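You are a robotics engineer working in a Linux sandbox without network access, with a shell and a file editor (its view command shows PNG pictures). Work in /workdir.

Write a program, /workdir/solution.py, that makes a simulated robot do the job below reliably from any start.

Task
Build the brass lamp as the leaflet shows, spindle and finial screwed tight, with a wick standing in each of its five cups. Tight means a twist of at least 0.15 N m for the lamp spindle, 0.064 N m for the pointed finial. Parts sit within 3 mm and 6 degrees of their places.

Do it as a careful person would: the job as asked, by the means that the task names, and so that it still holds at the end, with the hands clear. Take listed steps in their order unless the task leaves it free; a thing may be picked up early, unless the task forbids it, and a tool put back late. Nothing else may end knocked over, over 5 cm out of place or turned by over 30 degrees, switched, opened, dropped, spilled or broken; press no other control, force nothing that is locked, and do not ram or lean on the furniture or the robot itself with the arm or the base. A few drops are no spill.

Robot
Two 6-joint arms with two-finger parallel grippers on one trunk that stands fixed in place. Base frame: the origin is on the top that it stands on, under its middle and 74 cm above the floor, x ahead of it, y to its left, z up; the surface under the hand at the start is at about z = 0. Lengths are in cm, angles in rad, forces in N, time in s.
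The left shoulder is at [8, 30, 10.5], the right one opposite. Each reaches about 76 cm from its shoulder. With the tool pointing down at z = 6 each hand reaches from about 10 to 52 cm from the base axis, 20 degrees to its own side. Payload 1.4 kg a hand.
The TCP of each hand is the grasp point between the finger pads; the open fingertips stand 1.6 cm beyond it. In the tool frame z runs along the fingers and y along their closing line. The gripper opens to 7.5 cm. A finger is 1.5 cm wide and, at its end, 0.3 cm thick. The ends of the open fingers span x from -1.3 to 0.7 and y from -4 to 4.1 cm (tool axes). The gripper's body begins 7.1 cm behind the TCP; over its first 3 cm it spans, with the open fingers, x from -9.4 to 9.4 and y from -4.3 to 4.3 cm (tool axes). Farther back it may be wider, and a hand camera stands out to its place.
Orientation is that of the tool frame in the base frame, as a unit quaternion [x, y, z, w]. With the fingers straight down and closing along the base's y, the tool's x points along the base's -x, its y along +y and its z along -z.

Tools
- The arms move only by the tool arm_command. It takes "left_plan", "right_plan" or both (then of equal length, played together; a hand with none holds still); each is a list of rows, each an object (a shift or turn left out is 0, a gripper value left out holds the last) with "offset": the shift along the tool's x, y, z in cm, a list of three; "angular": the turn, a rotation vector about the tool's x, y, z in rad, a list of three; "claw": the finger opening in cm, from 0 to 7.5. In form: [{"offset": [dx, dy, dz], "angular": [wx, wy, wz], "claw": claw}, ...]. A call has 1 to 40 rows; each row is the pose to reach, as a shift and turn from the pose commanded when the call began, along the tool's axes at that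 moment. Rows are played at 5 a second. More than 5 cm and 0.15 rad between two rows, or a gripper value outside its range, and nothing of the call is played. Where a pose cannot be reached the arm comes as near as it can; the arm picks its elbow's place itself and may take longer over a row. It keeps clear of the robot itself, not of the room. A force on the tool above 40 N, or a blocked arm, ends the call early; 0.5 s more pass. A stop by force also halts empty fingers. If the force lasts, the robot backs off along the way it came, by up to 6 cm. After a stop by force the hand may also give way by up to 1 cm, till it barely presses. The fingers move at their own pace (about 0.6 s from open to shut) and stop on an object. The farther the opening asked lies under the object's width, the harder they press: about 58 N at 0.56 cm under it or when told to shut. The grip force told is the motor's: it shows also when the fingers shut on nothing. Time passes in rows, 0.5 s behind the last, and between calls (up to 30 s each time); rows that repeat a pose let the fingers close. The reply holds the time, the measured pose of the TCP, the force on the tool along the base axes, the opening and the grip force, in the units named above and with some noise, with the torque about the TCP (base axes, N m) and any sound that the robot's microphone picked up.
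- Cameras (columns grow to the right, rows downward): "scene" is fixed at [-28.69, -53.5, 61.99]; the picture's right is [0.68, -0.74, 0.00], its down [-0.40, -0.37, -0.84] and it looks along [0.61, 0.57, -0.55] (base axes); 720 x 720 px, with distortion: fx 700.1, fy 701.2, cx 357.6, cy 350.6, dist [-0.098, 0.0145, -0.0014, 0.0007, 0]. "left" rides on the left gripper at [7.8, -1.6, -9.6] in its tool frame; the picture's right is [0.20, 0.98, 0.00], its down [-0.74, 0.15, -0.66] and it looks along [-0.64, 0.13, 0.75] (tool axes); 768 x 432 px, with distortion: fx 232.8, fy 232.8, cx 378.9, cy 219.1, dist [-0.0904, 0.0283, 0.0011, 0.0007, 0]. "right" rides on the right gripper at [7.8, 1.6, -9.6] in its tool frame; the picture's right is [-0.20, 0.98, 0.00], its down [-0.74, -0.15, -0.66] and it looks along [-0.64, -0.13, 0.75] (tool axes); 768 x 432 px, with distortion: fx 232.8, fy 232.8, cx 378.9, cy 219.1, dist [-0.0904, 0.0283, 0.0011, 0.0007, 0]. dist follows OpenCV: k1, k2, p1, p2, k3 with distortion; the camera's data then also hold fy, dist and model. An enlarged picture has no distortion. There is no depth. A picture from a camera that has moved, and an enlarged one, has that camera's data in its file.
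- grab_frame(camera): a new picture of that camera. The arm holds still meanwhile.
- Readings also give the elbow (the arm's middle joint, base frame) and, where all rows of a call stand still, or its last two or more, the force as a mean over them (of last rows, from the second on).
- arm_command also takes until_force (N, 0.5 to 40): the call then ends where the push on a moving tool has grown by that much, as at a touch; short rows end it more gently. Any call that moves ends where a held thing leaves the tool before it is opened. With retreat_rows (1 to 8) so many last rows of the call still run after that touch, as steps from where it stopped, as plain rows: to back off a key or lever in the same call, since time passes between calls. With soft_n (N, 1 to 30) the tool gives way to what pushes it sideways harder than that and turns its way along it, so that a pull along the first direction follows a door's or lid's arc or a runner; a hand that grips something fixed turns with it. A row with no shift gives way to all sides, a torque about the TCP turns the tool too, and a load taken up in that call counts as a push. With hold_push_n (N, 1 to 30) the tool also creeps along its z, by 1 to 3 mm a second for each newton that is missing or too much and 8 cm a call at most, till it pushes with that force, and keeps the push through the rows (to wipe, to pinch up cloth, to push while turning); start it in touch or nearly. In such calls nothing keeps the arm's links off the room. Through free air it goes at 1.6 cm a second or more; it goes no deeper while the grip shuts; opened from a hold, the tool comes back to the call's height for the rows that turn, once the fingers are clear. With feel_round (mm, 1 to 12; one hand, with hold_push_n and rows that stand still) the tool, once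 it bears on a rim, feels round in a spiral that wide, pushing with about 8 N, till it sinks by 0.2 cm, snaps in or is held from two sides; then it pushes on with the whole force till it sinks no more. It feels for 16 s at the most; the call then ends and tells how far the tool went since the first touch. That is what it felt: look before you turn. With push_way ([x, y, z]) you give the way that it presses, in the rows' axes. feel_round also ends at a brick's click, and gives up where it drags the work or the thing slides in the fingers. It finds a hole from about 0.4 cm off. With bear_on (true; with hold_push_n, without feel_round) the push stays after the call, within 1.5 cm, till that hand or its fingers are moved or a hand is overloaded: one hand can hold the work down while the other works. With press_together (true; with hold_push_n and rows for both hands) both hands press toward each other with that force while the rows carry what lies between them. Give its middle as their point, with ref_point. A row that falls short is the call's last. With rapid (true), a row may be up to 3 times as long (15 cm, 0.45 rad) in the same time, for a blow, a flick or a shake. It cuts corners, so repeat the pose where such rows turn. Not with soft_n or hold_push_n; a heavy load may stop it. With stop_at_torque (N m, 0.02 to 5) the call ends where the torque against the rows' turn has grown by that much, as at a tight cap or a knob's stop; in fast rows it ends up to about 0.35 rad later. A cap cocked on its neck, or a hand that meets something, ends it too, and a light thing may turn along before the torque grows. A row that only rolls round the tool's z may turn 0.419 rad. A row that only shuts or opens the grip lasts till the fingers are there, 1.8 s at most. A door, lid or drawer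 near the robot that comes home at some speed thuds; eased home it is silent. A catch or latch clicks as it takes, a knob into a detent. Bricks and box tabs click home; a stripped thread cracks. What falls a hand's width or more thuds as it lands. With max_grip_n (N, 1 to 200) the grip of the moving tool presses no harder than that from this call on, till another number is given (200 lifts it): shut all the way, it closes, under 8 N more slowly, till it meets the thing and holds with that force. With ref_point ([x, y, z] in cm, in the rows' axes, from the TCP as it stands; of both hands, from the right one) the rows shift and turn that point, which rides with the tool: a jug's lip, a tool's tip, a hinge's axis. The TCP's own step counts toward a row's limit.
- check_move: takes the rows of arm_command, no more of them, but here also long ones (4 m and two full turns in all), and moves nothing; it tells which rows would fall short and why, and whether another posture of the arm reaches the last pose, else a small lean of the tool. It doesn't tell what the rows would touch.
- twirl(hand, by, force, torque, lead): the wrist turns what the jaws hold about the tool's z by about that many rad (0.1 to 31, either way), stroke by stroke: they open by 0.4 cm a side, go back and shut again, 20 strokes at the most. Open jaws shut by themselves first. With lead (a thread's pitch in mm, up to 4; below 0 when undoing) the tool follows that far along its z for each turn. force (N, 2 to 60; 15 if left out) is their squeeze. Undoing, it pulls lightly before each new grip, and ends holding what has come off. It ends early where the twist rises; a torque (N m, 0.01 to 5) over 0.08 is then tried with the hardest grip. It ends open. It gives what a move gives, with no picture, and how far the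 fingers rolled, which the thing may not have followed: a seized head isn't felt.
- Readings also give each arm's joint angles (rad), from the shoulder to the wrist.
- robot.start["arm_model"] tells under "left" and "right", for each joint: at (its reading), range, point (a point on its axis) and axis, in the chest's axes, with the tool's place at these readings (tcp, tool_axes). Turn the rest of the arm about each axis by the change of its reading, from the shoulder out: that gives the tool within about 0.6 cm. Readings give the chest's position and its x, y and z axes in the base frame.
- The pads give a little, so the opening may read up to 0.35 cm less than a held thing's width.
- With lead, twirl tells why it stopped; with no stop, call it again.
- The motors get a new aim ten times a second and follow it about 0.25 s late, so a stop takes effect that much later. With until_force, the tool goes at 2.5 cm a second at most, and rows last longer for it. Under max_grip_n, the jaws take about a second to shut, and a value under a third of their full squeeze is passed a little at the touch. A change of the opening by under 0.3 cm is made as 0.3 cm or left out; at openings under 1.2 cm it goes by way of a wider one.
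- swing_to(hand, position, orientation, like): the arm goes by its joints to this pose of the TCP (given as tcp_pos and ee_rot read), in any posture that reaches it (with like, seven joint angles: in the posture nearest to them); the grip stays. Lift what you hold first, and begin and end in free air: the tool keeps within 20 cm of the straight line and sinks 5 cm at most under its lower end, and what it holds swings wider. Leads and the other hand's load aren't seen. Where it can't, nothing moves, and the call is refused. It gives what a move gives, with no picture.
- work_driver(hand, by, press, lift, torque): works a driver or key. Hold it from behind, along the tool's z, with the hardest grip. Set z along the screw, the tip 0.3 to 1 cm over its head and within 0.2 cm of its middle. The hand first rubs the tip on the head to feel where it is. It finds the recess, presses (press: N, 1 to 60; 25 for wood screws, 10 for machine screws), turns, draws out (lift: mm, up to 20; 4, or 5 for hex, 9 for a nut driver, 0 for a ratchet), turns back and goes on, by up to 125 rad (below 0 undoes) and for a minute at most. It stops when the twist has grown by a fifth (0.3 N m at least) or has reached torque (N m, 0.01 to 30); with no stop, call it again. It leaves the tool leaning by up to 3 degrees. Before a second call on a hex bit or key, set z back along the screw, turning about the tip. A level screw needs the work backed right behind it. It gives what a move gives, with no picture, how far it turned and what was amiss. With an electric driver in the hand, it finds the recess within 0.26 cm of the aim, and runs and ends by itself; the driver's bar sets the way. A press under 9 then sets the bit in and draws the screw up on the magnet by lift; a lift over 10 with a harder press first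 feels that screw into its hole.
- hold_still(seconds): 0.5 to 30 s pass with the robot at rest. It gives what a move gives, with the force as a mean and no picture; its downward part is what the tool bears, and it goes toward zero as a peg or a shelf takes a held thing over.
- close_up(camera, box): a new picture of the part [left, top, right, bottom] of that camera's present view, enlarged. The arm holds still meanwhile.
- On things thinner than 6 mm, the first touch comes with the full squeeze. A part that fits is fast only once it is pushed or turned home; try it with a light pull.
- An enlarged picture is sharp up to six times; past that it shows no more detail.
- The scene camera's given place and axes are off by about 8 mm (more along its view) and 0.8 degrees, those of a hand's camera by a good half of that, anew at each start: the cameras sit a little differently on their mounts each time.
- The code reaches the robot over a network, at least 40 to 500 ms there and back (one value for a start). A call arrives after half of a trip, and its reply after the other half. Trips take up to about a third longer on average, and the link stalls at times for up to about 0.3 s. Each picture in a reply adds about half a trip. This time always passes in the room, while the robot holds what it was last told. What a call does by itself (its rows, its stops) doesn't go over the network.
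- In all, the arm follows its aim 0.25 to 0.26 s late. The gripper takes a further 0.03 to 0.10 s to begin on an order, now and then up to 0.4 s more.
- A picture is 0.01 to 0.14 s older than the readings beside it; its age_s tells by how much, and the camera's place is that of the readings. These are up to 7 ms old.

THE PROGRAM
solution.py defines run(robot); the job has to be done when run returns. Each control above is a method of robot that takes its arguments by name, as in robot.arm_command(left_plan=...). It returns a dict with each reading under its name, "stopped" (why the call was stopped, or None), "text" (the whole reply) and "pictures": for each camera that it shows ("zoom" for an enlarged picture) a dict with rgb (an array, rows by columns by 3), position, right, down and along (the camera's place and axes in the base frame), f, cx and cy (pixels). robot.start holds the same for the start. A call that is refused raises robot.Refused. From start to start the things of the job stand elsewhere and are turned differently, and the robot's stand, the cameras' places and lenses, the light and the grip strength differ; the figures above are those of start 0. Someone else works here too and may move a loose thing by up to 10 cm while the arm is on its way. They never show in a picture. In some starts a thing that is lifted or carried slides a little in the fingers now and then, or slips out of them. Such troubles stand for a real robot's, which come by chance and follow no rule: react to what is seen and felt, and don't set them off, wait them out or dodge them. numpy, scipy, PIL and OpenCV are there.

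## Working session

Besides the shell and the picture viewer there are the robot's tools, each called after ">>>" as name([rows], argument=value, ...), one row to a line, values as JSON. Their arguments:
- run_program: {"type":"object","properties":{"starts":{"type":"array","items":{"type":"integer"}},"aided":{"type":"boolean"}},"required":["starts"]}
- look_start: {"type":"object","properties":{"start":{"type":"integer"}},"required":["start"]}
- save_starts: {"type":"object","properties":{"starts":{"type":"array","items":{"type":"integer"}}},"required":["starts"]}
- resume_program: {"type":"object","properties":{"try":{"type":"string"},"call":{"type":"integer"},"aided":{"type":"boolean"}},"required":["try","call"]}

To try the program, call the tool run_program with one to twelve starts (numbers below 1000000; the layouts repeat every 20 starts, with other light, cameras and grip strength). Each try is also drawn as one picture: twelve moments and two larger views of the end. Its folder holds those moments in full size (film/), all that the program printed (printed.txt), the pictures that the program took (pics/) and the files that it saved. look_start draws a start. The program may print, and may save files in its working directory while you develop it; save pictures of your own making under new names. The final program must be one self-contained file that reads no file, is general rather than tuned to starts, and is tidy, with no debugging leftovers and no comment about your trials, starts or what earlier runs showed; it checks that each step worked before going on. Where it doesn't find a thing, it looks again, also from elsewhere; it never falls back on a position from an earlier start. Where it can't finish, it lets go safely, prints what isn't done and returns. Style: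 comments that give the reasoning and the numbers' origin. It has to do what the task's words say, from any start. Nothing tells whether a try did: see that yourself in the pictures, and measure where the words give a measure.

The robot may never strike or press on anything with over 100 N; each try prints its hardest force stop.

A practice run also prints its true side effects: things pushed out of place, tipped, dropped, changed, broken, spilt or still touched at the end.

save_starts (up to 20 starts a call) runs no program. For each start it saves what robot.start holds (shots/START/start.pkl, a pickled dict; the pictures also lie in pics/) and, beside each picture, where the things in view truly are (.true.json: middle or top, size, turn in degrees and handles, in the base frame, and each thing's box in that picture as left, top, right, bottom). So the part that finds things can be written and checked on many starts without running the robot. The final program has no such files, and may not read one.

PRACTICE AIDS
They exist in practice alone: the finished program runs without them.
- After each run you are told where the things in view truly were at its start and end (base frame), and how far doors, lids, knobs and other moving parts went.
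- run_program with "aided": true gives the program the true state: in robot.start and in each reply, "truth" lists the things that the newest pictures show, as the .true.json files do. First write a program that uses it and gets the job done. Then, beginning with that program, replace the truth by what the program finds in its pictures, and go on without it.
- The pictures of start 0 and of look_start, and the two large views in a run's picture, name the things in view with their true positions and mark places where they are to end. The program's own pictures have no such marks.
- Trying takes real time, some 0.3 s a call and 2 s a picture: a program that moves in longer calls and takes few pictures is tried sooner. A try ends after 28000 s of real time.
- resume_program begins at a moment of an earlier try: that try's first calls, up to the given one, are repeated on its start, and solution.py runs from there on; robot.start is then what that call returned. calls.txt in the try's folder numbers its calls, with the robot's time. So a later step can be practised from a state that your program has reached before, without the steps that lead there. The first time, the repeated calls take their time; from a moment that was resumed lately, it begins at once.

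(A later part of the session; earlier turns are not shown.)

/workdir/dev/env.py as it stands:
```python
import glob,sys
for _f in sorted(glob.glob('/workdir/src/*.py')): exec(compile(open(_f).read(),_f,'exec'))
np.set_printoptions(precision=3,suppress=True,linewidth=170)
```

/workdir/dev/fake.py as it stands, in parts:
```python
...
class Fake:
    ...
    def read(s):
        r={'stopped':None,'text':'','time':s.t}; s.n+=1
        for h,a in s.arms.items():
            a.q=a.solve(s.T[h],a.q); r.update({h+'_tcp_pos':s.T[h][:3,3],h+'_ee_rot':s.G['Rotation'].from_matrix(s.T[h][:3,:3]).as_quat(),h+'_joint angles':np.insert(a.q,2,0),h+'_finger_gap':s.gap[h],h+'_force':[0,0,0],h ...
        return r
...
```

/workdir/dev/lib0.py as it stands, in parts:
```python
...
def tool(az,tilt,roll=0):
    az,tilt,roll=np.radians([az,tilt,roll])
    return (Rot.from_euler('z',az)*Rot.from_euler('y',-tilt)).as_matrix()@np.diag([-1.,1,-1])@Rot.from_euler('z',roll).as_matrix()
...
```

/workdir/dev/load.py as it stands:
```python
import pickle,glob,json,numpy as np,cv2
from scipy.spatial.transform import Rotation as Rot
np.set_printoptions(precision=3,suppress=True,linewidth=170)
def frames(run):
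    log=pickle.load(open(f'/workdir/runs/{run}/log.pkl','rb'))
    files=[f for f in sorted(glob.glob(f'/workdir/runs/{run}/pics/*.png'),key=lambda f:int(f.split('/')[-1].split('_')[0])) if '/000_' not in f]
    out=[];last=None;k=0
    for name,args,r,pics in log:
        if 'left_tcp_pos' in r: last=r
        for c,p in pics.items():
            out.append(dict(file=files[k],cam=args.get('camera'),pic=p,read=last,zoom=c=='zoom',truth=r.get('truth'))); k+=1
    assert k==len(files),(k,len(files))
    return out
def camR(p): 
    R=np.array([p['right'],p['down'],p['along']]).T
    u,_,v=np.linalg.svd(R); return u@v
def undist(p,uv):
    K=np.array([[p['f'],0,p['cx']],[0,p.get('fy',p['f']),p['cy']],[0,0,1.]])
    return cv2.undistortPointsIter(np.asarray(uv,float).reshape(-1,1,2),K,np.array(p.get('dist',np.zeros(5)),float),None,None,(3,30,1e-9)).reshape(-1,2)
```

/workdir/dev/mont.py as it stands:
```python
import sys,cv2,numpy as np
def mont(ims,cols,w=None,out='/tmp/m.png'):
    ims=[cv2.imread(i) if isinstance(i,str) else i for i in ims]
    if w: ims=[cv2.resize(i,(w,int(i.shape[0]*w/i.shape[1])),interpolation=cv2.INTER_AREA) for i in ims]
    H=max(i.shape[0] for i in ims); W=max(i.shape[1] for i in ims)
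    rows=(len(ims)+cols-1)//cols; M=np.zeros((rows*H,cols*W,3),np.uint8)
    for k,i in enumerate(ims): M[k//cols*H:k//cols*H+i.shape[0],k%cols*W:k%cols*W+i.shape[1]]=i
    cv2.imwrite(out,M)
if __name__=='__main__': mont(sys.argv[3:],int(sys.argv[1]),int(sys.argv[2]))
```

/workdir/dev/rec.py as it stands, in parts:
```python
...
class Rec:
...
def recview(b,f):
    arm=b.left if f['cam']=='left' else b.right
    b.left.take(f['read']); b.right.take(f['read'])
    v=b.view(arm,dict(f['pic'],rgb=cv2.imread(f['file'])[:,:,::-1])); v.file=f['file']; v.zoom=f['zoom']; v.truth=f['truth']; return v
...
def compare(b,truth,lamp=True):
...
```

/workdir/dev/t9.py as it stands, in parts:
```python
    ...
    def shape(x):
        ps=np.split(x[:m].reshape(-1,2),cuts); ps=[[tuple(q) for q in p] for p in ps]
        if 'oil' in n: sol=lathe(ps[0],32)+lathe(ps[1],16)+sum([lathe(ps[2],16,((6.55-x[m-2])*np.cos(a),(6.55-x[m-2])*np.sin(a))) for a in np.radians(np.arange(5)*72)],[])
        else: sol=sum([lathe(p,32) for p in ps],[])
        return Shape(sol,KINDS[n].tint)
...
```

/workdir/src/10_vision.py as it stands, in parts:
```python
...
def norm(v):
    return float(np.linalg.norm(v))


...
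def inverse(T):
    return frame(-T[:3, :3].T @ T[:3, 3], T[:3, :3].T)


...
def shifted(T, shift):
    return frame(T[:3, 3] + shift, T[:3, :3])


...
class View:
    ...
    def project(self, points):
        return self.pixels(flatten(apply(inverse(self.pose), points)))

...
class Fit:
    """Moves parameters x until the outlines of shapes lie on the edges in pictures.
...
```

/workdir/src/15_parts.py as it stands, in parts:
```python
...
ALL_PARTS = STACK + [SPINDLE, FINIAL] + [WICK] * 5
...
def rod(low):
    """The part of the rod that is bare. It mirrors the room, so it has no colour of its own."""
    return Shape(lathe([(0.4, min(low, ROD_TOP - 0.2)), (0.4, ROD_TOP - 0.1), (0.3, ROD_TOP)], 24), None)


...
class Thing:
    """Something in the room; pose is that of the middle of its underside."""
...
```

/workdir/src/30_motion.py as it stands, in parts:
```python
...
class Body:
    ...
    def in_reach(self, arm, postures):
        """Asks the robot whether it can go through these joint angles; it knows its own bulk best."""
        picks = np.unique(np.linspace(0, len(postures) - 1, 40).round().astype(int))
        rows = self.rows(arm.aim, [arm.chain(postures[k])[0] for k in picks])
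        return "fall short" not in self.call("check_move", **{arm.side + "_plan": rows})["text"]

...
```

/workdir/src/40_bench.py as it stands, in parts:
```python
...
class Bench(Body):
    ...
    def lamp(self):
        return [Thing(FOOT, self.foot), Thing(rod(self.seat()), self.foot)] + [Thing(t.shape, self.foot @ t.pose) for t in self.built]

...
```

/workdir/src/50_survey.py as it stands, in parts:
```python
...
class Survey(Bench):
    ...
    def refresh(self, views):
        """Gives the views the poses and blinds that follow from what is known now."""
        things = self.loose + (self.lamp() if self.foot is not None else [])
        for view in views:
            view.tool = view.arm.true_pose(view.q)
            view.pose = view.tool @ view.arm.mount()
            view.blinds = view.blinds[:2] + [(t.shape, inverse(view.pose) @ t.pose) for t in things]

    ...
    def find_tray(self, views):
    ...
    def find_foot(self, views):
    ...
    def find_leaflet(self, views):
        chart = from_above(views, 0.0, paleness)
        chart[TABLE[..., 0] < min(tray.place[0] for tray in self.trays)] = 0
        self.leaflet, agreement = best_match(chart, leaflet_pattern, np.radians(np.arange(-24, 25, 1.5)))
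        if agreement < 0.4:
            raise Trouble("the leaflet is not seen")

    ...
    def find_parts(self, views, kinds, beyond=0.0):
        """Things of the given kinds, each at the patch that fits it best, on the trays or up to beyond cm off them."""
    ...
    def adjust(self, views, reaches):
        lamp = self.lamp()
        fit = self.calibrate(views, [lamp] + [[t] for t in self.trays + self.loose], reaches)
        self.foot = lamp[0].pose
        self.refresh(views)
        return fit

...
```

```bash
cd /workdir; cat > dev/t10.py <<'E'
exec(open('/workdir/dev/rec.py').read())
import re
def prep(n):
    run=f'014_start{n}'; r=Rec(run); b=Survey(r); ns=int(re.search(r'NSURVEY (\d+)',open(f'/workdir/runs/{run}/printed.txt').read())[1])
    k=sum(len(l[3]) for l in r.log[:ns]); V=[recview(b,f) for f in r.frames]; V,H=V[:k],V[k:]
    for a in (b.left,b.right): b.find_tray([v for v in V[:12] if v.arm is a])
    b.find_foot(V[:12]); b.find_leaflet(V[:12]); b.adjust(V[:12],(14,10,6,4,3)); b.find_leaflet(V[:12]); b.loose=b.find_parts(V[:12],ALL_PARTS); b.adjust(V[:12],(4,3))
    b.adjust(V,(12,8,5,4)); b.loose=[]; b.refresh(V); b.loose=b.find_parts(V,ALL_PARTS)
    return r,b,V,H
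def holdout(b,H):
    b.refresh(H); out=[]
    for v in H:
        isrod=v.tool[2,3]>16
        t=b.lamp()[1] if isrod else min(b.loose,key=lambda t:norm(v.project(t.place+t.shape.middle)-v.size/2))
        if isrod: t=Thing(rod(14),t.pose)
        v.blinds=[bl for bl in v.blinds if bl[0].tint is not None]
        f=Fit([(v,t.shape)],lambda x:[shifted(inverse(v.pose)@t.pose,[x[0],x[1],0])],[0,0],[.5,.5],(30,20,10,7,5))
        out.append((isrod,v.arm.side,*f.x,f.support[0]))
    return out
def show(tag,b,r,H):
    o=holdout(b,H); P=np.array([x[2:4] for x in o if not x[0]]); Q=np.array([x[2:4] for x in o if x[0]])
    print('  %-10s'%tag,compare(b,r.truth),'| parts rms',np.sqrt((P**2).mean(0)).round(2),'rod',np.sqrt((Q**2).mean(0)).round(2),'max %.2f'%np.abs(Q).max(),'mountL',b.left.errors[6:9].round(2),'R',b.right.errors[6:9].round(2),'sag',b.left.errors[18].round(2),b.right.errors[18].round(2),flush=True)
if __name__=='__main__':
  for n in sys.argv[1:]:
    r,b,V,H=prep(n); S=np.sort(b.scores,1); print(n,'margin',(S[:9,-1]-S[:9,-2]).round(2),'wicks',S[9,-6:].round(2))
    b.adjust(V,(5,4,3)); show('all',b,r,H)
    Z=[v for v in V if v.zoom]; b.adjust(Z,(5,4,3)); show('zoom',b,r,H)
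    g=[v.gap for v in V]
    for v in V: v.gap=0
    b.adjust(V,(5,4,3)); show('nofing',b,r,H)
    b.adjust(Z,(5,4,3)); show('zoomnofing',b,r,H)
E
export OMP_NUM_THREADS=1 OPENBLAS_NUM_THREADS=1; time (python3 dev/t10.py 1 6 15 > /tmp/a & python3 dev/t10.py 18 13 4 >/tmp/b; wait); cat /tmp/a /tmp/b
```

```text
1 margin [0.72 0.52 0.39 0.23 0.58 0.19 0.45 0.47 0.46] wicks [0.   0.67 0.72 0.74 0.78 0.84]
  all        n 15 rms 0.04 max 0.09 vase piece shift [-1.4 -0.3] | parts rms [0.07 0.08] rod [0.07 0.17] max 0.37 mountL [-0.55  0.27 -0.05] R [0.24 0.14 0.28] sag -0.0 -0.15
  zoom       n 15 rms 0.06 max 0.11 fluted ball shift [-1.4 -0.3] | parts rms [0.08 0.13] rod [0.09 0.17] max 0.34 mountL [-0.55  0.27 -0.05] R [0.22 0.14 0.3 ] sag 0.19 -0.04
  nofing     n 15 rms 0.06 max 0.10 ghee wick shift [-1.4 -0.3] | parts rms [0.06 0.07] rod [0.08 0.16] max 0.33 mountL [-0.69  0.26 -0.06] R [ 0.07 -0.21  0.43] sag 0.08 -0.01
  zoomnofing n 15 rms 0.05 max 0.09 fluted ball shift [-1.4 -0.3] | parts rms [0.07 0.1 ] rod [0.1  0.16] max 0.32 mountL [-0.69  0.34 -0.08] R [ 0.1  -0.12  0.4 ] sag 0.13 -0.02
6 margin [0.73 0.6  0.36 0.11 0.42 0.27 0.51 0.54 0.49] wicks [0.   0.   0.65 0.69 0.7  0.81]
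  all        n 14 rms 0.05 max 0.11 ghee wick shift [-0.  -0.1] | parts rms [0.09 0.07] rod [0.06 0.18] max 0.40 mountL [0.   0.32 0.03] R [ 0.11  0.14 -0.43] sag 0.09 -0.22
  zoom       n 14 rms 0.17 max 0.53 ghee wick shift [-0.  -0.1] | parts rms [0.13 0.07] rod [0.12 0.15] max 0.26 mountL [0.01 0.32 0.06] R [ 0.11  0.14 -0.4 ] sag 0.18 -0.2
  nofing     n 14 rms 0.09 max 0.24 ghee wick shift [-0.  -0.1] | parts rms [0.09 0.07] rod [0.05 0.18] max 0.38 mountL [-0.07  0.44 -0.08] R [ 0.14  0.12 -0.45] sag -0.21 -0.23
  zoomnofing n 14 rms 0.17 max 0.55 ghee wick shift [-0.  -0.1] | parts rms [0.13 0.09] rod [0.12 0.16] max 0.26 mountL [-0.08  0.28  0.05] R [ 0.12 -0.01 -0.32] sag 0.15 0.05
15 margin [0.61 0.6  0.28 0.18 0.51 0.27 0.47 0.43 0.33] wicks [0.   0.49 0.68 0.69 0.72 0.76]
  all        n 15 rms 0.09 max 0.17 ghee wick shift [ 0.  -0.1] | parts rms [0.09 0.1 ] rod [0.11 0.08] max 0.14 mountL [-0.02 -0.24  0.81] R [-0.37  0.56 -0.23] sag 0.46 -0.07
  zoom       n 15 rms 0.09 max 0.15 ghee wick shift [ 0.  -0.1] | parts rms [0.09 0.09] rod [0.13 0.12] max 0.22 mountL [-0.03 -0.23  0.79] R [-0.29  0.63 -0.29] sag 0.34 -0.32
  nofing     n 15 rms 0.10 max 0.18 ghee wick shift [ 0.1 -0.1] | parts rms [0.07 0.09] rod [0.11 0.2 ] max 0.45 mountL [ 0.13 -0.33  0.86] R [-0.13  0.73 -0.26] sag 0.62 -0.1
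  zoomnofing n 15 rms 0.07 max 0.14 ghee wick shift [ 0. -0.] | parts rms [0.07 0.09] rod [0.11 0.1 ] max 0.16 mountL [ 0.12 -0.39  0.88] R [-0.09  0.72 -0.31] sag 0.64 -0.2
18 margin [0.74 0.4  0.52 0.08 0.51 0.4  0.63 0.36 0.36] wicks [0.   0.71 0.8  0.82 0.87 0.97]
  all        n 15 rms 0.06 max 0.09 ghee wick shift [0.4 0.1] | parts rms [0.13 0.07] rod [0.11 0.15] max 0.25 mountL [ 0.34 -0.29 -0.16] R [-0.09 -0.01 -0.12] sag -0.41 0.02
  zoom       n 15 rms 0.07 max 0.12 ghee wick shift [0.4 0. ] | parts rms [0.15 0.08] rod [0.12 0.18] max 0.25 mountL [ 0.32 -0.37 -0.11] R [-0.08 -0.03 -0.14] sag 0.1 -0.06
  nofing     n 15 rms 0.06 max 0.10 ghee wick shift [0.4 0. ] | parts rms [0.13 0.08] rod [0.1  0.15] max 0.25 mountL [ 0.07 -0.36 -0.16] R [-0.12 -0.03 -0.13] sag -0.29 -0.01
  zoomnofing n 15 rms 0.07 max 0.11 lotus piece shift [0.4 0. ] | parts rms [0.16 0.08] rod [0.11 0.17] max 0.24 mountL [ 0.06 -0.21 -0.21] R [-0.09 -0.02 -0.14] sag -0.09 -0.11
13 margin [0.74 0.45 0.41 0.19 0.44 0.47 0.73 0.36 0.17] wicks [0.   0.6  0.63 0.72 0.79 0.88]
  all        n 15 rms 0.07 max 0.13 drip dish shift [-0.3  0.2] | parts rms [0.06 0.04] rod [0.05 0.12] max 0.25 mountL [ 0.28 -0.58 -0.46] R [ 0.27 -0.23 -0.08] sag -0.54 -0.1
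  zoom       n 15 rms 0.09 max 0.16 drip dish shift [-0.3  0.1] | parts rms [0.08 0.06] rod [0.07 0.17] max 0.36 mountL [ 0.29 -0.57 -0.48] R [ 0.3  -0.2  -0.05] sag -0.83 -0.16
  nofing     n 15 rms 0.07 max 0.16 drip dish shift [-0.3  0.1] | parts rms [0.05 0.05] rod [0.06 0.12] max 0.24 mountL [ 0.06 -0.57 -0.49] R [ 0.17 -0.12 -0.12] sag -0.53 -0.15
  zoomnofing n 15 rms 0.09 max 0.16 drip dish shift [-0.3  0.1] | parts rms [0.08 0.06] rod [0.11 0.18] max 0.38 mountL [ 0.07 -0.56 -0.49] R [ 0.16  0.03 -0.13] sag -0.72 -0.35
4 margin [0.56 0.63 0.41 0.36 0.49 0.24 0.61 0.52 0.15] wicks [0.   0.57 0.62 0.64 0.66 0.68]
  all        n 15 rms 0.05 max 0.11 ghee wick shift [ 0.1 -0.2] | parts rms [0.1  0.06] rod [0.04 0.12] max 0.25 mountL [-0.05 -0.57  0.36] R [ 0.38 -0.87 -0.45] sag 0.05 -0.05
  zoom       n 15 rms 0.11 max 0.23 ghee wick shift [ 0.1 -0.1] | parts rms [0.07 0.09] rod [0.08 0.13] max 0.25 mountL [-0.02 -0.57  0.38] R [ 0.42 -0.87 -0.49] sag 0.14 -0.16
  nofing     n 15 rms 0.06 max 0.14 ghee wick shift [ 0.1 -0.1] | parts rms [0.09 0.06] rod [0.05 0.12] max 0.23 mountL [-0.18 -0.62  0.34] R [ 0.36 -0.79 -0.54] sag -0.05 -0.29
  zoomnofing n 15 rms 0.12 max 0.24 ghee wick shift [ 0.1 -0.1] | parts rms [0.06 0.08] rod [0.09 0.13] max 0.23 mountL [-0.15 -0.57  0.36] R [ 0.3  -0.73 -0.6 ] sag 0.07 -0.52
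real	1m27.294s
user	2m50.142s
sys	0m2.063s
```

```bash
cd /workdir; cat > /tmp/r.py <<'E'
exec(open('/workdir/dev/rec.py').read())
import re,collections
C=collections.Counter(); ex={}
for n in (1,6,15,18,13,4):
    r=Rec(f'014_start{n}')
    for name,k,rep,_ in r.log:
        if name=='check_move':
            key=re.sub(r'-?[\d.]+','#',rep['text']); key=re.sub(r'(#(, | and | to |-)?)+','#',key)[:260]; C[key]+=1; ex[key]=rep['text']
for k,c in C.most_common(8): print(c,ex[k][:700],'\n')
E
python3 /tmp/r.py
```

```text
267 every row is in reach 

155 right hand would fall short: row 29, 30, 31, 32, 33 (row 29: joint 6 at its end (1 is at the shoulder); short by 0.3 cm and 3.037 rad; another posture of the arm reaches the last pose) 

127 left hand would fall short: row 28, 29, 30, 31, 32, 33 (row 28: joint 4, 6 at its end (1 is at the shoulder); short by 0.7 cm and 3.246 rad; another posture of the arm reaches the last pose) 

10 left hand would fall short: row 10 (row 10: the arm would meet the robot's body; short by 0.4 cm and 0.0 rad; no clear posture reaches the last pose from here; it does with the tool turned by [-0.035, 0.244, -0.087] rad about the base axes) 

5 right hand would fall short: row 29 (row 29: the arm would meet the robot's body; short by 0.6 cm and 5.411 rad; another posture of the arm reaches the last pose) 

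1 left hand would fall short: row 29 (row 29: the arm would meet the robot's body; short by 0.6 cm and 4.835 rad; another posture of the arm reaches the last pose) 
```

```bash
cd /workdir; wc -l src/* dev/*; cat src/00_head.py src/10_vision.py
```

```text
     9 src/00_head.py
   280 src/10_vision.py
    90 src/15_parts.py
   126 src/20_arm.py
   120 src/25_room.py
   140 src/30_motion.py
    75 src/40_bench.py
   271 src/50_survey.py
   148 src/60_work.py
    35 dev/aid.py
    60 dev/ba.py
    17 dev/e1.py
    17 dev/e10.py
    41 dev/e2.py
    23 dev/e3.py
    49 dev/e4.py
    38 dev/e5.py
    23 dev/e6.py
    17 dev/e7.py
    30 dev/e8.py
    10 dev/e9.py
     3 dev/env.py
     1 dev/err3.py
    25 dev/fake.py
    44 dev/fitk.py
    37 dev/kin0.py
    64 dev/lib0.py
    19 dev/load.py
    16 dev/logger.py
     2 dev/mk.sh
     9 dev/mont.py
    38 dev/off.py
    35 dev/rec.py
    26 dev/sfm.py
     9 dev/sub.py
    52 dev/t1.py
    31 dev/t10.py
    32 dev/t2.py
    39 dev/t3.py
    22 dev/t4.py
    33 dev/t5.py
    47 dev/t6.py
     6 dev/t7.py
    30 dev/t8.py
    36 dev/t9.py
   516 dev/true5.pkl
  2791 total
import copy

import cv2
import numpy as np
from scipy.optimize import linear_sum_assignment
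from scipy.spatial import ConvexHull
from scipy.spatial.distance import cdist
from scipy.spatial.transform import Rotation

# --------------------------------------------------------------------------- small geometry
UP = np.array([0.0, 0.0, 1.0])


def rot(vector):
    return cv2.Rodrigues(np.asarray(vector, float))[0]


def rotvec(matrix):
    return Rotation.from_matrix(matrix).as_rotvec()


def norm(v):
    return float(np.linalg.norm(v))


def frame(p=(0, 0, 0), R=None):
    T = np.eye(4)
    T[:3, 3] = p
    if R is not None:
        T[:3, :3] = R
    return T


def inverse(T):
    return frame(-T[:3, :3].T @ T[:3, 3], T[:3, :3].T)


def apply(T, points):
    return np.asarray(points, float) @ T[:3, :3].T + T[:3, 3]


def nudge(x):
    """The frame of a small shift x[:3] and turn x[3:]."""
    return frame(x[:3], rot(x[3:6]))


def shifted(T, shift):
    return frame(T[:3, 3] + shift, T[:3, :3])


def turned(T, vector, about):
    """T turned by a rotation vector of the base frame about a point."""
    R = rot(vector)
    return frame(about + R @ (T[:3, 3] - about), R @ T[:3, :3])


def lean(T):
    """Degrees between a frame's z and the vertical."""
    return float(np.degrees(np.arccos(np.clip(T[2, 2], -1, 1))))


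# --------------------------------------------------------------------------- shapes and pictures
class Shape:
    """A union of convex solids, with the weights of log(R, G, B) that make it stand out from its
    surroundings (None for a mirror-like thing, whose edges may have either sign)."""

    def __init__(self, solids, tint):
        self.solids = [np.asarray(s, float) for s in solids]
        self.tint = None if tint is None else np.array(tint, np.float32)
        self.points = np.vstack(self.solids)
        self.radius = float(np.hypot(self.points[:, 0], self.points[:, 1]).max())
        self.height = float(self.points[:, 2].max())
        self.middle = (self.points.min(0) + self.points.max(0)) / 2
        self.bound = float(np.linalg.norm(self.points - self.middle, axis=1).max())
        self.faces = None

    def hides(self, eye, points, grow=0.07):
        """Which of the points (own frame) lie behind or in the shape, grown a little, as seen from eye."""
        ways = points - eye
        nearest = np.clip(ways @ (self.middle - eye) / (ways ** 2).sum(1), 0, 1)
        near = np.linalg.norm(eye + nearest[:, None] * ways - self.middle, axis=1) < self.bound + grow
        hidden = np.zeros(len(points), bool)
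        if near.any():
            if self.faces is None:
                self.faces = [np.unique(ConvexHull(s).equations.round(4), axis=0) for s in self.solids]
            for faces in self.faces:
                rate = ways[near] @ faces[:, :3].T + 1e-12
                crossing = (grow - faces[:, 3] - faces[:, :3] @ eye) / rate
                enters, leaves = np.where(rate < 0, crossing, 0).max(1), np.where(rate > 0, crossing, 1).min(1)
                hidden[near] |= np.maximum(enters, 0) < np.minimum(leaves, 1)
        return hidden


def lathe(profile, sides=48, at=(0.0, 0.0)):
    """The convex solids of a turned part from its (radius, height) profile, bottom to top."""
    a = np.arange(sides) * 2 * np.pi / sides
    rings = [np.c_[at[0] + r * np.cos(a), at[1] + r * np.sin(a), np.full(sides, z)] for r, z in profile]
    solids, first = [], 0
    for i in range(1, len(profile)):
        if i + 1 < len(profile):
            u, v = np.subtract(profile[i], profile[i - 1]), np.subtract(profile[i + 1], profile[i])
            if u[0] * v[1] - u[1] * v[0] >= 0:  # still convex here
                continue
        if profile[i][1] > profile[first][1]:
            solids.append(np.vstack(rings[first:i + 1]))
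        first = i
    return solids


class View:
    """A picture with its lens and the pose of its camera."""

    def __init__(self, picture, pose):
        self.rgb = np.ascontiguousarray(picture["rgb"][:, :, :3]).astype(np.float32)
        self.smooth = cv2.GaussianBlur(self.rgb, (0, 0), 0.7)
        self.size = np.array(self.rgb.shape[1::-1])
        self.f = np.array([picture["f"], picture.get("fy", picture["f"])], float)
        self.c = np.array([picture["cx"], picture["cy"]], float) - 0.5  # a pixel's middle lies at its index + 0.5
        self.dist = np.array(picture.get("dist", np.zeros(5)), float)
        self.pose = pose
        self.blinds = []  # (shape, its pose in the camera's frame) of what may hide other things

    def pixels(self, xy):
        k1, k2, p1, p2, k3 = self.dist
        x, y = xy[..., 0], xy[..., 1]
        r2 = x * x + y * y
        k = 1 + r2 * (k1 + r2 * (k2 + r2 * k3))
        return np.stack([x * k + 2 * p1 * x * y + p2 * (r2 + 2 * x * x),
                         y * k + p1 * (r2 + 2 * y * y) + 2 * p2 * x * y], -1) * self.f + self.c

    def rays(self, uv):
        K = np.array([[self.f[0], 0, self.c[0]], [0, self.f[1], self.c[1]], [0, 0, 1]])
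        xy = cv2.undistortPointsIter(np.asarray(uv, float).reshape(-1, 1, 2), K, self.dist, None, None, (3, 30, 1e-9))
        return np.c_[xy[:, 0], np.ones(len(xy))] @ self.pose[:3, :3].T

    def project(self, points):
        return self.pixels(flatten(apply(inverse(self.pose), points)))

    def holds(self, uv, margin=2):
        return ((uv > margin) & (uv < self.size - 1 - margin)).all(-1)

    def shows(self, seen, blinds, grow=0.07):
        """Which points, given in the camera's frame, are in the picture and not hidden."""
        xy = flatten(seen)
        keep = (seen[:, 2] > 1) & (np.abs(xy) < 2.2).all(1) & self.holds(self.pixels(xy), 3)
        for blind, pose in blinds:
            if keep.any():
                back = inverse(pose)
                keep[keep] = ~blind.hides(back[:3, 3], apply(back, seen[keep]), grow)
        return keep


def flatten(points):
    return points[..., :2] / np.maximum(points[..., 2:], 0.5)


def hull(xy):
    """Indices of a convex hull's corners, and its sides' outward normals and offsets."""
    index = cv2.convexHull((xy * 1000).astype(np.float32), returnPoints=False)[:, 0]
    side = np.roll(xy[index], -1, 0) - xy[index]
    normal = np.c_[side[:, 1], -side[:, 0]] / np.maximum(np.linalg.norm(side, axis=1), 1e-12)[:, None]
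    return index, normal, (normal * xy[index]).sum(1)


def outline(shape, in_camera, view, count=160, blinds=()):
    """Evenly spread points of a shape's outline (its own frame) that the view shows, with their
    outward normals in the picture."""
    flats = [flatten(apply(in_camera, s)) for s in shape.solids]
    hulls = [hull(xy) for xy in flats]
    whole = np.vstack(flats)
    step = max(np.ptp(np.clip(whole, -2, 2), axis=0).sum() * 2 / count, 1.5 / view.f[0])
    points, normals = [], []
    for i, (index, normal, _) in enumerate(hulls):
        ends = shape.solids[i][np.r_[index, index[0]]]
        depth = np.maximum(apply(in_camera, ends)[:, 2], 0.5)
        run = np.r_[0, np.cumsum(np.linalg.norm(np.diff(flats[i][np.r_[index, index[0]]], axis=0), axis=1))]
        s = np.arange(step / 2, run[-1], step)
        k = np.searchsorted(run, s) - 1
        w = (s - run[k]) / (run[k + 1] - run[k])
        w = w * depth[k] / (w * depth[k] + (1 - w) * depth[k + 1])
        p, n = ends[k] + w[:, None] * (ends[k + 1] - ends[k]), normal[k]
        outside = flatten(apply(in_camera, p)) + n * 1.5 / view.f[0]
        keep = np.ones(len(p), bool)
        for j, (_, a, b) in enumerate(hulls):
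            if j != i:
                keep &= (outside @ a.T - b).max(1) > 0
        points.append(p[keep])
        normals.append(n[keep])
    points, normals = np.vstack(points), np.vstack(normals)
    others = [(blind, pose) for blind, pose in view.blinds + list(blinds)
              if blind is not shape or norm(pose[:3, 3] - in_camera[:3, 3]) > 2.5]
    keep = view.shows(apply(in_camera, points), others)
    return points[keep], normals[keep]


def edge_strength(view, tint, xy, normals, reach):
    """Across each outline point, one pixel apart out to reach: colours and strength of edge."""
    steps = np.arange(-reach - 3, reach + 4) / view.f[0]
    along = np.c_[-normals[:, 1], normals[:, 0]] / view.f[0]
    colours = 0
    for side in (-1, 0, 1):
        uv = view.pixels((xy + side * along)[:, None] + normals[:, None] * steps[:, None]).astype(np.float32)
        colours = colours + cv2.remap(view.smooth, uv[..., 0], uv[..., 1], cv2.INTER_LINEAR, borderMode=cv2.BORDER_REPLICATE) / 3
    logs = np.log(colours + 12)  # the 12 keeps the grain of dark places down
    drop = (logs[:, 1:-5] + logs[:, 2:-4] - logs[:, 4:-2] - logs[:, 5:-1]) / 2
    return colours, np.linalg.norm(drop, axis=2) * 0.7 if tint is None else drop @ tint


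def find_edges(view, tint, xy, normals, reach):
    """How far out along each normal (pixels) the edge lies, and how clear it is (0 to 1)."""
    colours, strength = edge_strength(view, tint, xy, normals, reach)
    offsets = np.arange(-reach, reach + 1)
    rows = np.arange(len(xy))[:, None]
    peak = np.argmax(np.sqrt(np.maximum(strength, 0)) * (1 - 0.5 * (offsets / reach) ** 2), 1)
    # The edge lies where the colour is half way from inside to outside; logs would bias it.
    near = colours[rows, peak[:, None] + np.arange(7)]
    change = near[:, 6] - near[:, 0]
    rise = np.maximum((np.diff(near, axis=1) * change[:, None]).sum(2), 0) ** 2 + 1e-9
    offset = offsets[peak] + (rise * (np.arange(6) - 2.5)).sum(1) / rise.sum(1)
    return offset, np.clip((strength[rows[:, 0], peak] - 0.04) / 0.12, 0, 1)


def best_shift(view, shape, in_camera, reach, blinds=()):
    """The turn of the line of sight, up to reach (rad), that lays the outline best on the
    picture's edges. Gives the moved pose and the mean strength of those edges."""
    points, normals = outline(shape, in_camera, view, 120, blinds)
    if len(points) < 8:
        return in_camera, 0.0
    xy = flatten(apply(in_camera, points))
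    step = max(reach / 16, 1 / view.f[0])
    grid = np.arange(-reach, reach + step / 2, step)
    shifts = np.stack(np.meshgrid(grid, grid), -1).reshape(-1, 2)
    logs = np.log(cv2.GaussianBlur(view.rgb, (0, 0), 0.6 * step * view.f[0]) + 12)
    moved = xy + shifts[:, None]
    inner, outer = (view.pixels(moved + side * step * normals).astype(np.float32) for side in (-1, 1))
    drop = (cv2.remap(logs, inner[..., 0], inner[..., 1], cv2.INTER_LINEAR, borderMode=cv2.BORDER_REPLICATE)
            - cv2.remap(logs, outer[..., 0], outer[..., 1], cv2.INTER_LINEAR, borderMode=cv2.BORDER_REPLICATE))
    strength = np.linalg.norm(drop, axis=2) * 0.7 if shape.tint is None else drop @ shape.tint
    score = np.tanh(strength / 0.25).mean(1)
    best = int(np.argmax(score - 0.05 * (shifts ** 2).sum(1) / reach ** 2))
    middle = apply(in_camera, points).mean(0)
    return shifted(in_camera, np.r_[shifts[best], 0] * middle[2]), float(score[best])


class Fit:
    """Moves parameters x until the outlines of shapes lie on the edges in pictures.

    sights: (view, shape) pairs; poses(x): each shape's pose in its camera's frame; spread: how far
    each parameter is expected to lie from prior; reaches: the search width of each round, in pixels.
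    Afterwards support tells for each sight which share of its outline has a clear edge close by."""

    def __init__(self, sights, poses, prior, spread, reaches=(12, 8, 5, 3, 3), x=None, blinds=None, count=160):
        prior, spread = np.array(prior, float), np.array(spread, float)
        x = prior.copy() if x is None else np.array(x, float)
        for reach in reaches:
            now = np.array(poses(x))
            moved = np.array([poses(x + step) for step in np.eye(len(x)) * 1e-5])
            rates = (moved - now)[:, :, :3] / 1e-5
            rows, misses, weights, owners = [], [], [], []
            for k, (view, shape) in enumerate(sights):
                points, normals = outline(shape, now[k], view, count, blinds(x, k) if blinds else ())
                if not len(points):
                    continue
                seen = apply(now[k], points)
                xy = flatten(seen)
                miss, weight = find_edges(view, shape.tint, xy, normals, reach)
                slope = np.c_[normals, -(normals * xy).sum(1)] * view.f[0] / seen[:, 2:]
                rows.append(np.einsum("ni,pij,nj->np", slope, rates[:, k], np.c_[points, np.ones(len(points))], optimize=True))
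                misses.append(miss)
                weights.append(weight)
                owners.append(np.full(len(miss), k))
            if not rows:
                rows, misses, weights, owners = [np.zeros((0, len(x)))], [np.zeros(0)], [np.zeros(0)], [np.zeros(0, int)]
            J, miss, weight, owner = np.vstack(rows), np.hstack(misses), np.hstack(weights), np.hstack(owners)
            step = np.zeros(len(x))
            for width in (1.0, 0.6, 0.4, 0.3):
                scale = max(width * reach, 1.0)
                # Neighbouring points err together, so each counts as if it were good to 2 pixels only.
                w = weight / (1 + ((miss - J @ step) / scale) ** 2) ** 2 / max(2.0, scale) ** 2
                H = (J.T * w) @ J + np.diag(spread ** -2.0)
                step = np.linalg.solve(H, (J.T * w) @ miss + (prior - x) / spread ** 2)
            x = x + step
        left = miss - J @ step
        good = weight * (np.abs(left) < 2.0)
        self.x, self.covariance = x, np.linalg.inv(H)
        self.sigma = np.sqrt(np.diag(self.covariance))
        self.points = np.bincount(owner, minlength=len(sights))
        self.support = np.bincount(owner, good, len(sights)) / np.maximum(self.points, 1)
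        self.miss = float(np.sqrt((good * left ** 2).sum() / max(good.sum(), 1e-9)))
```

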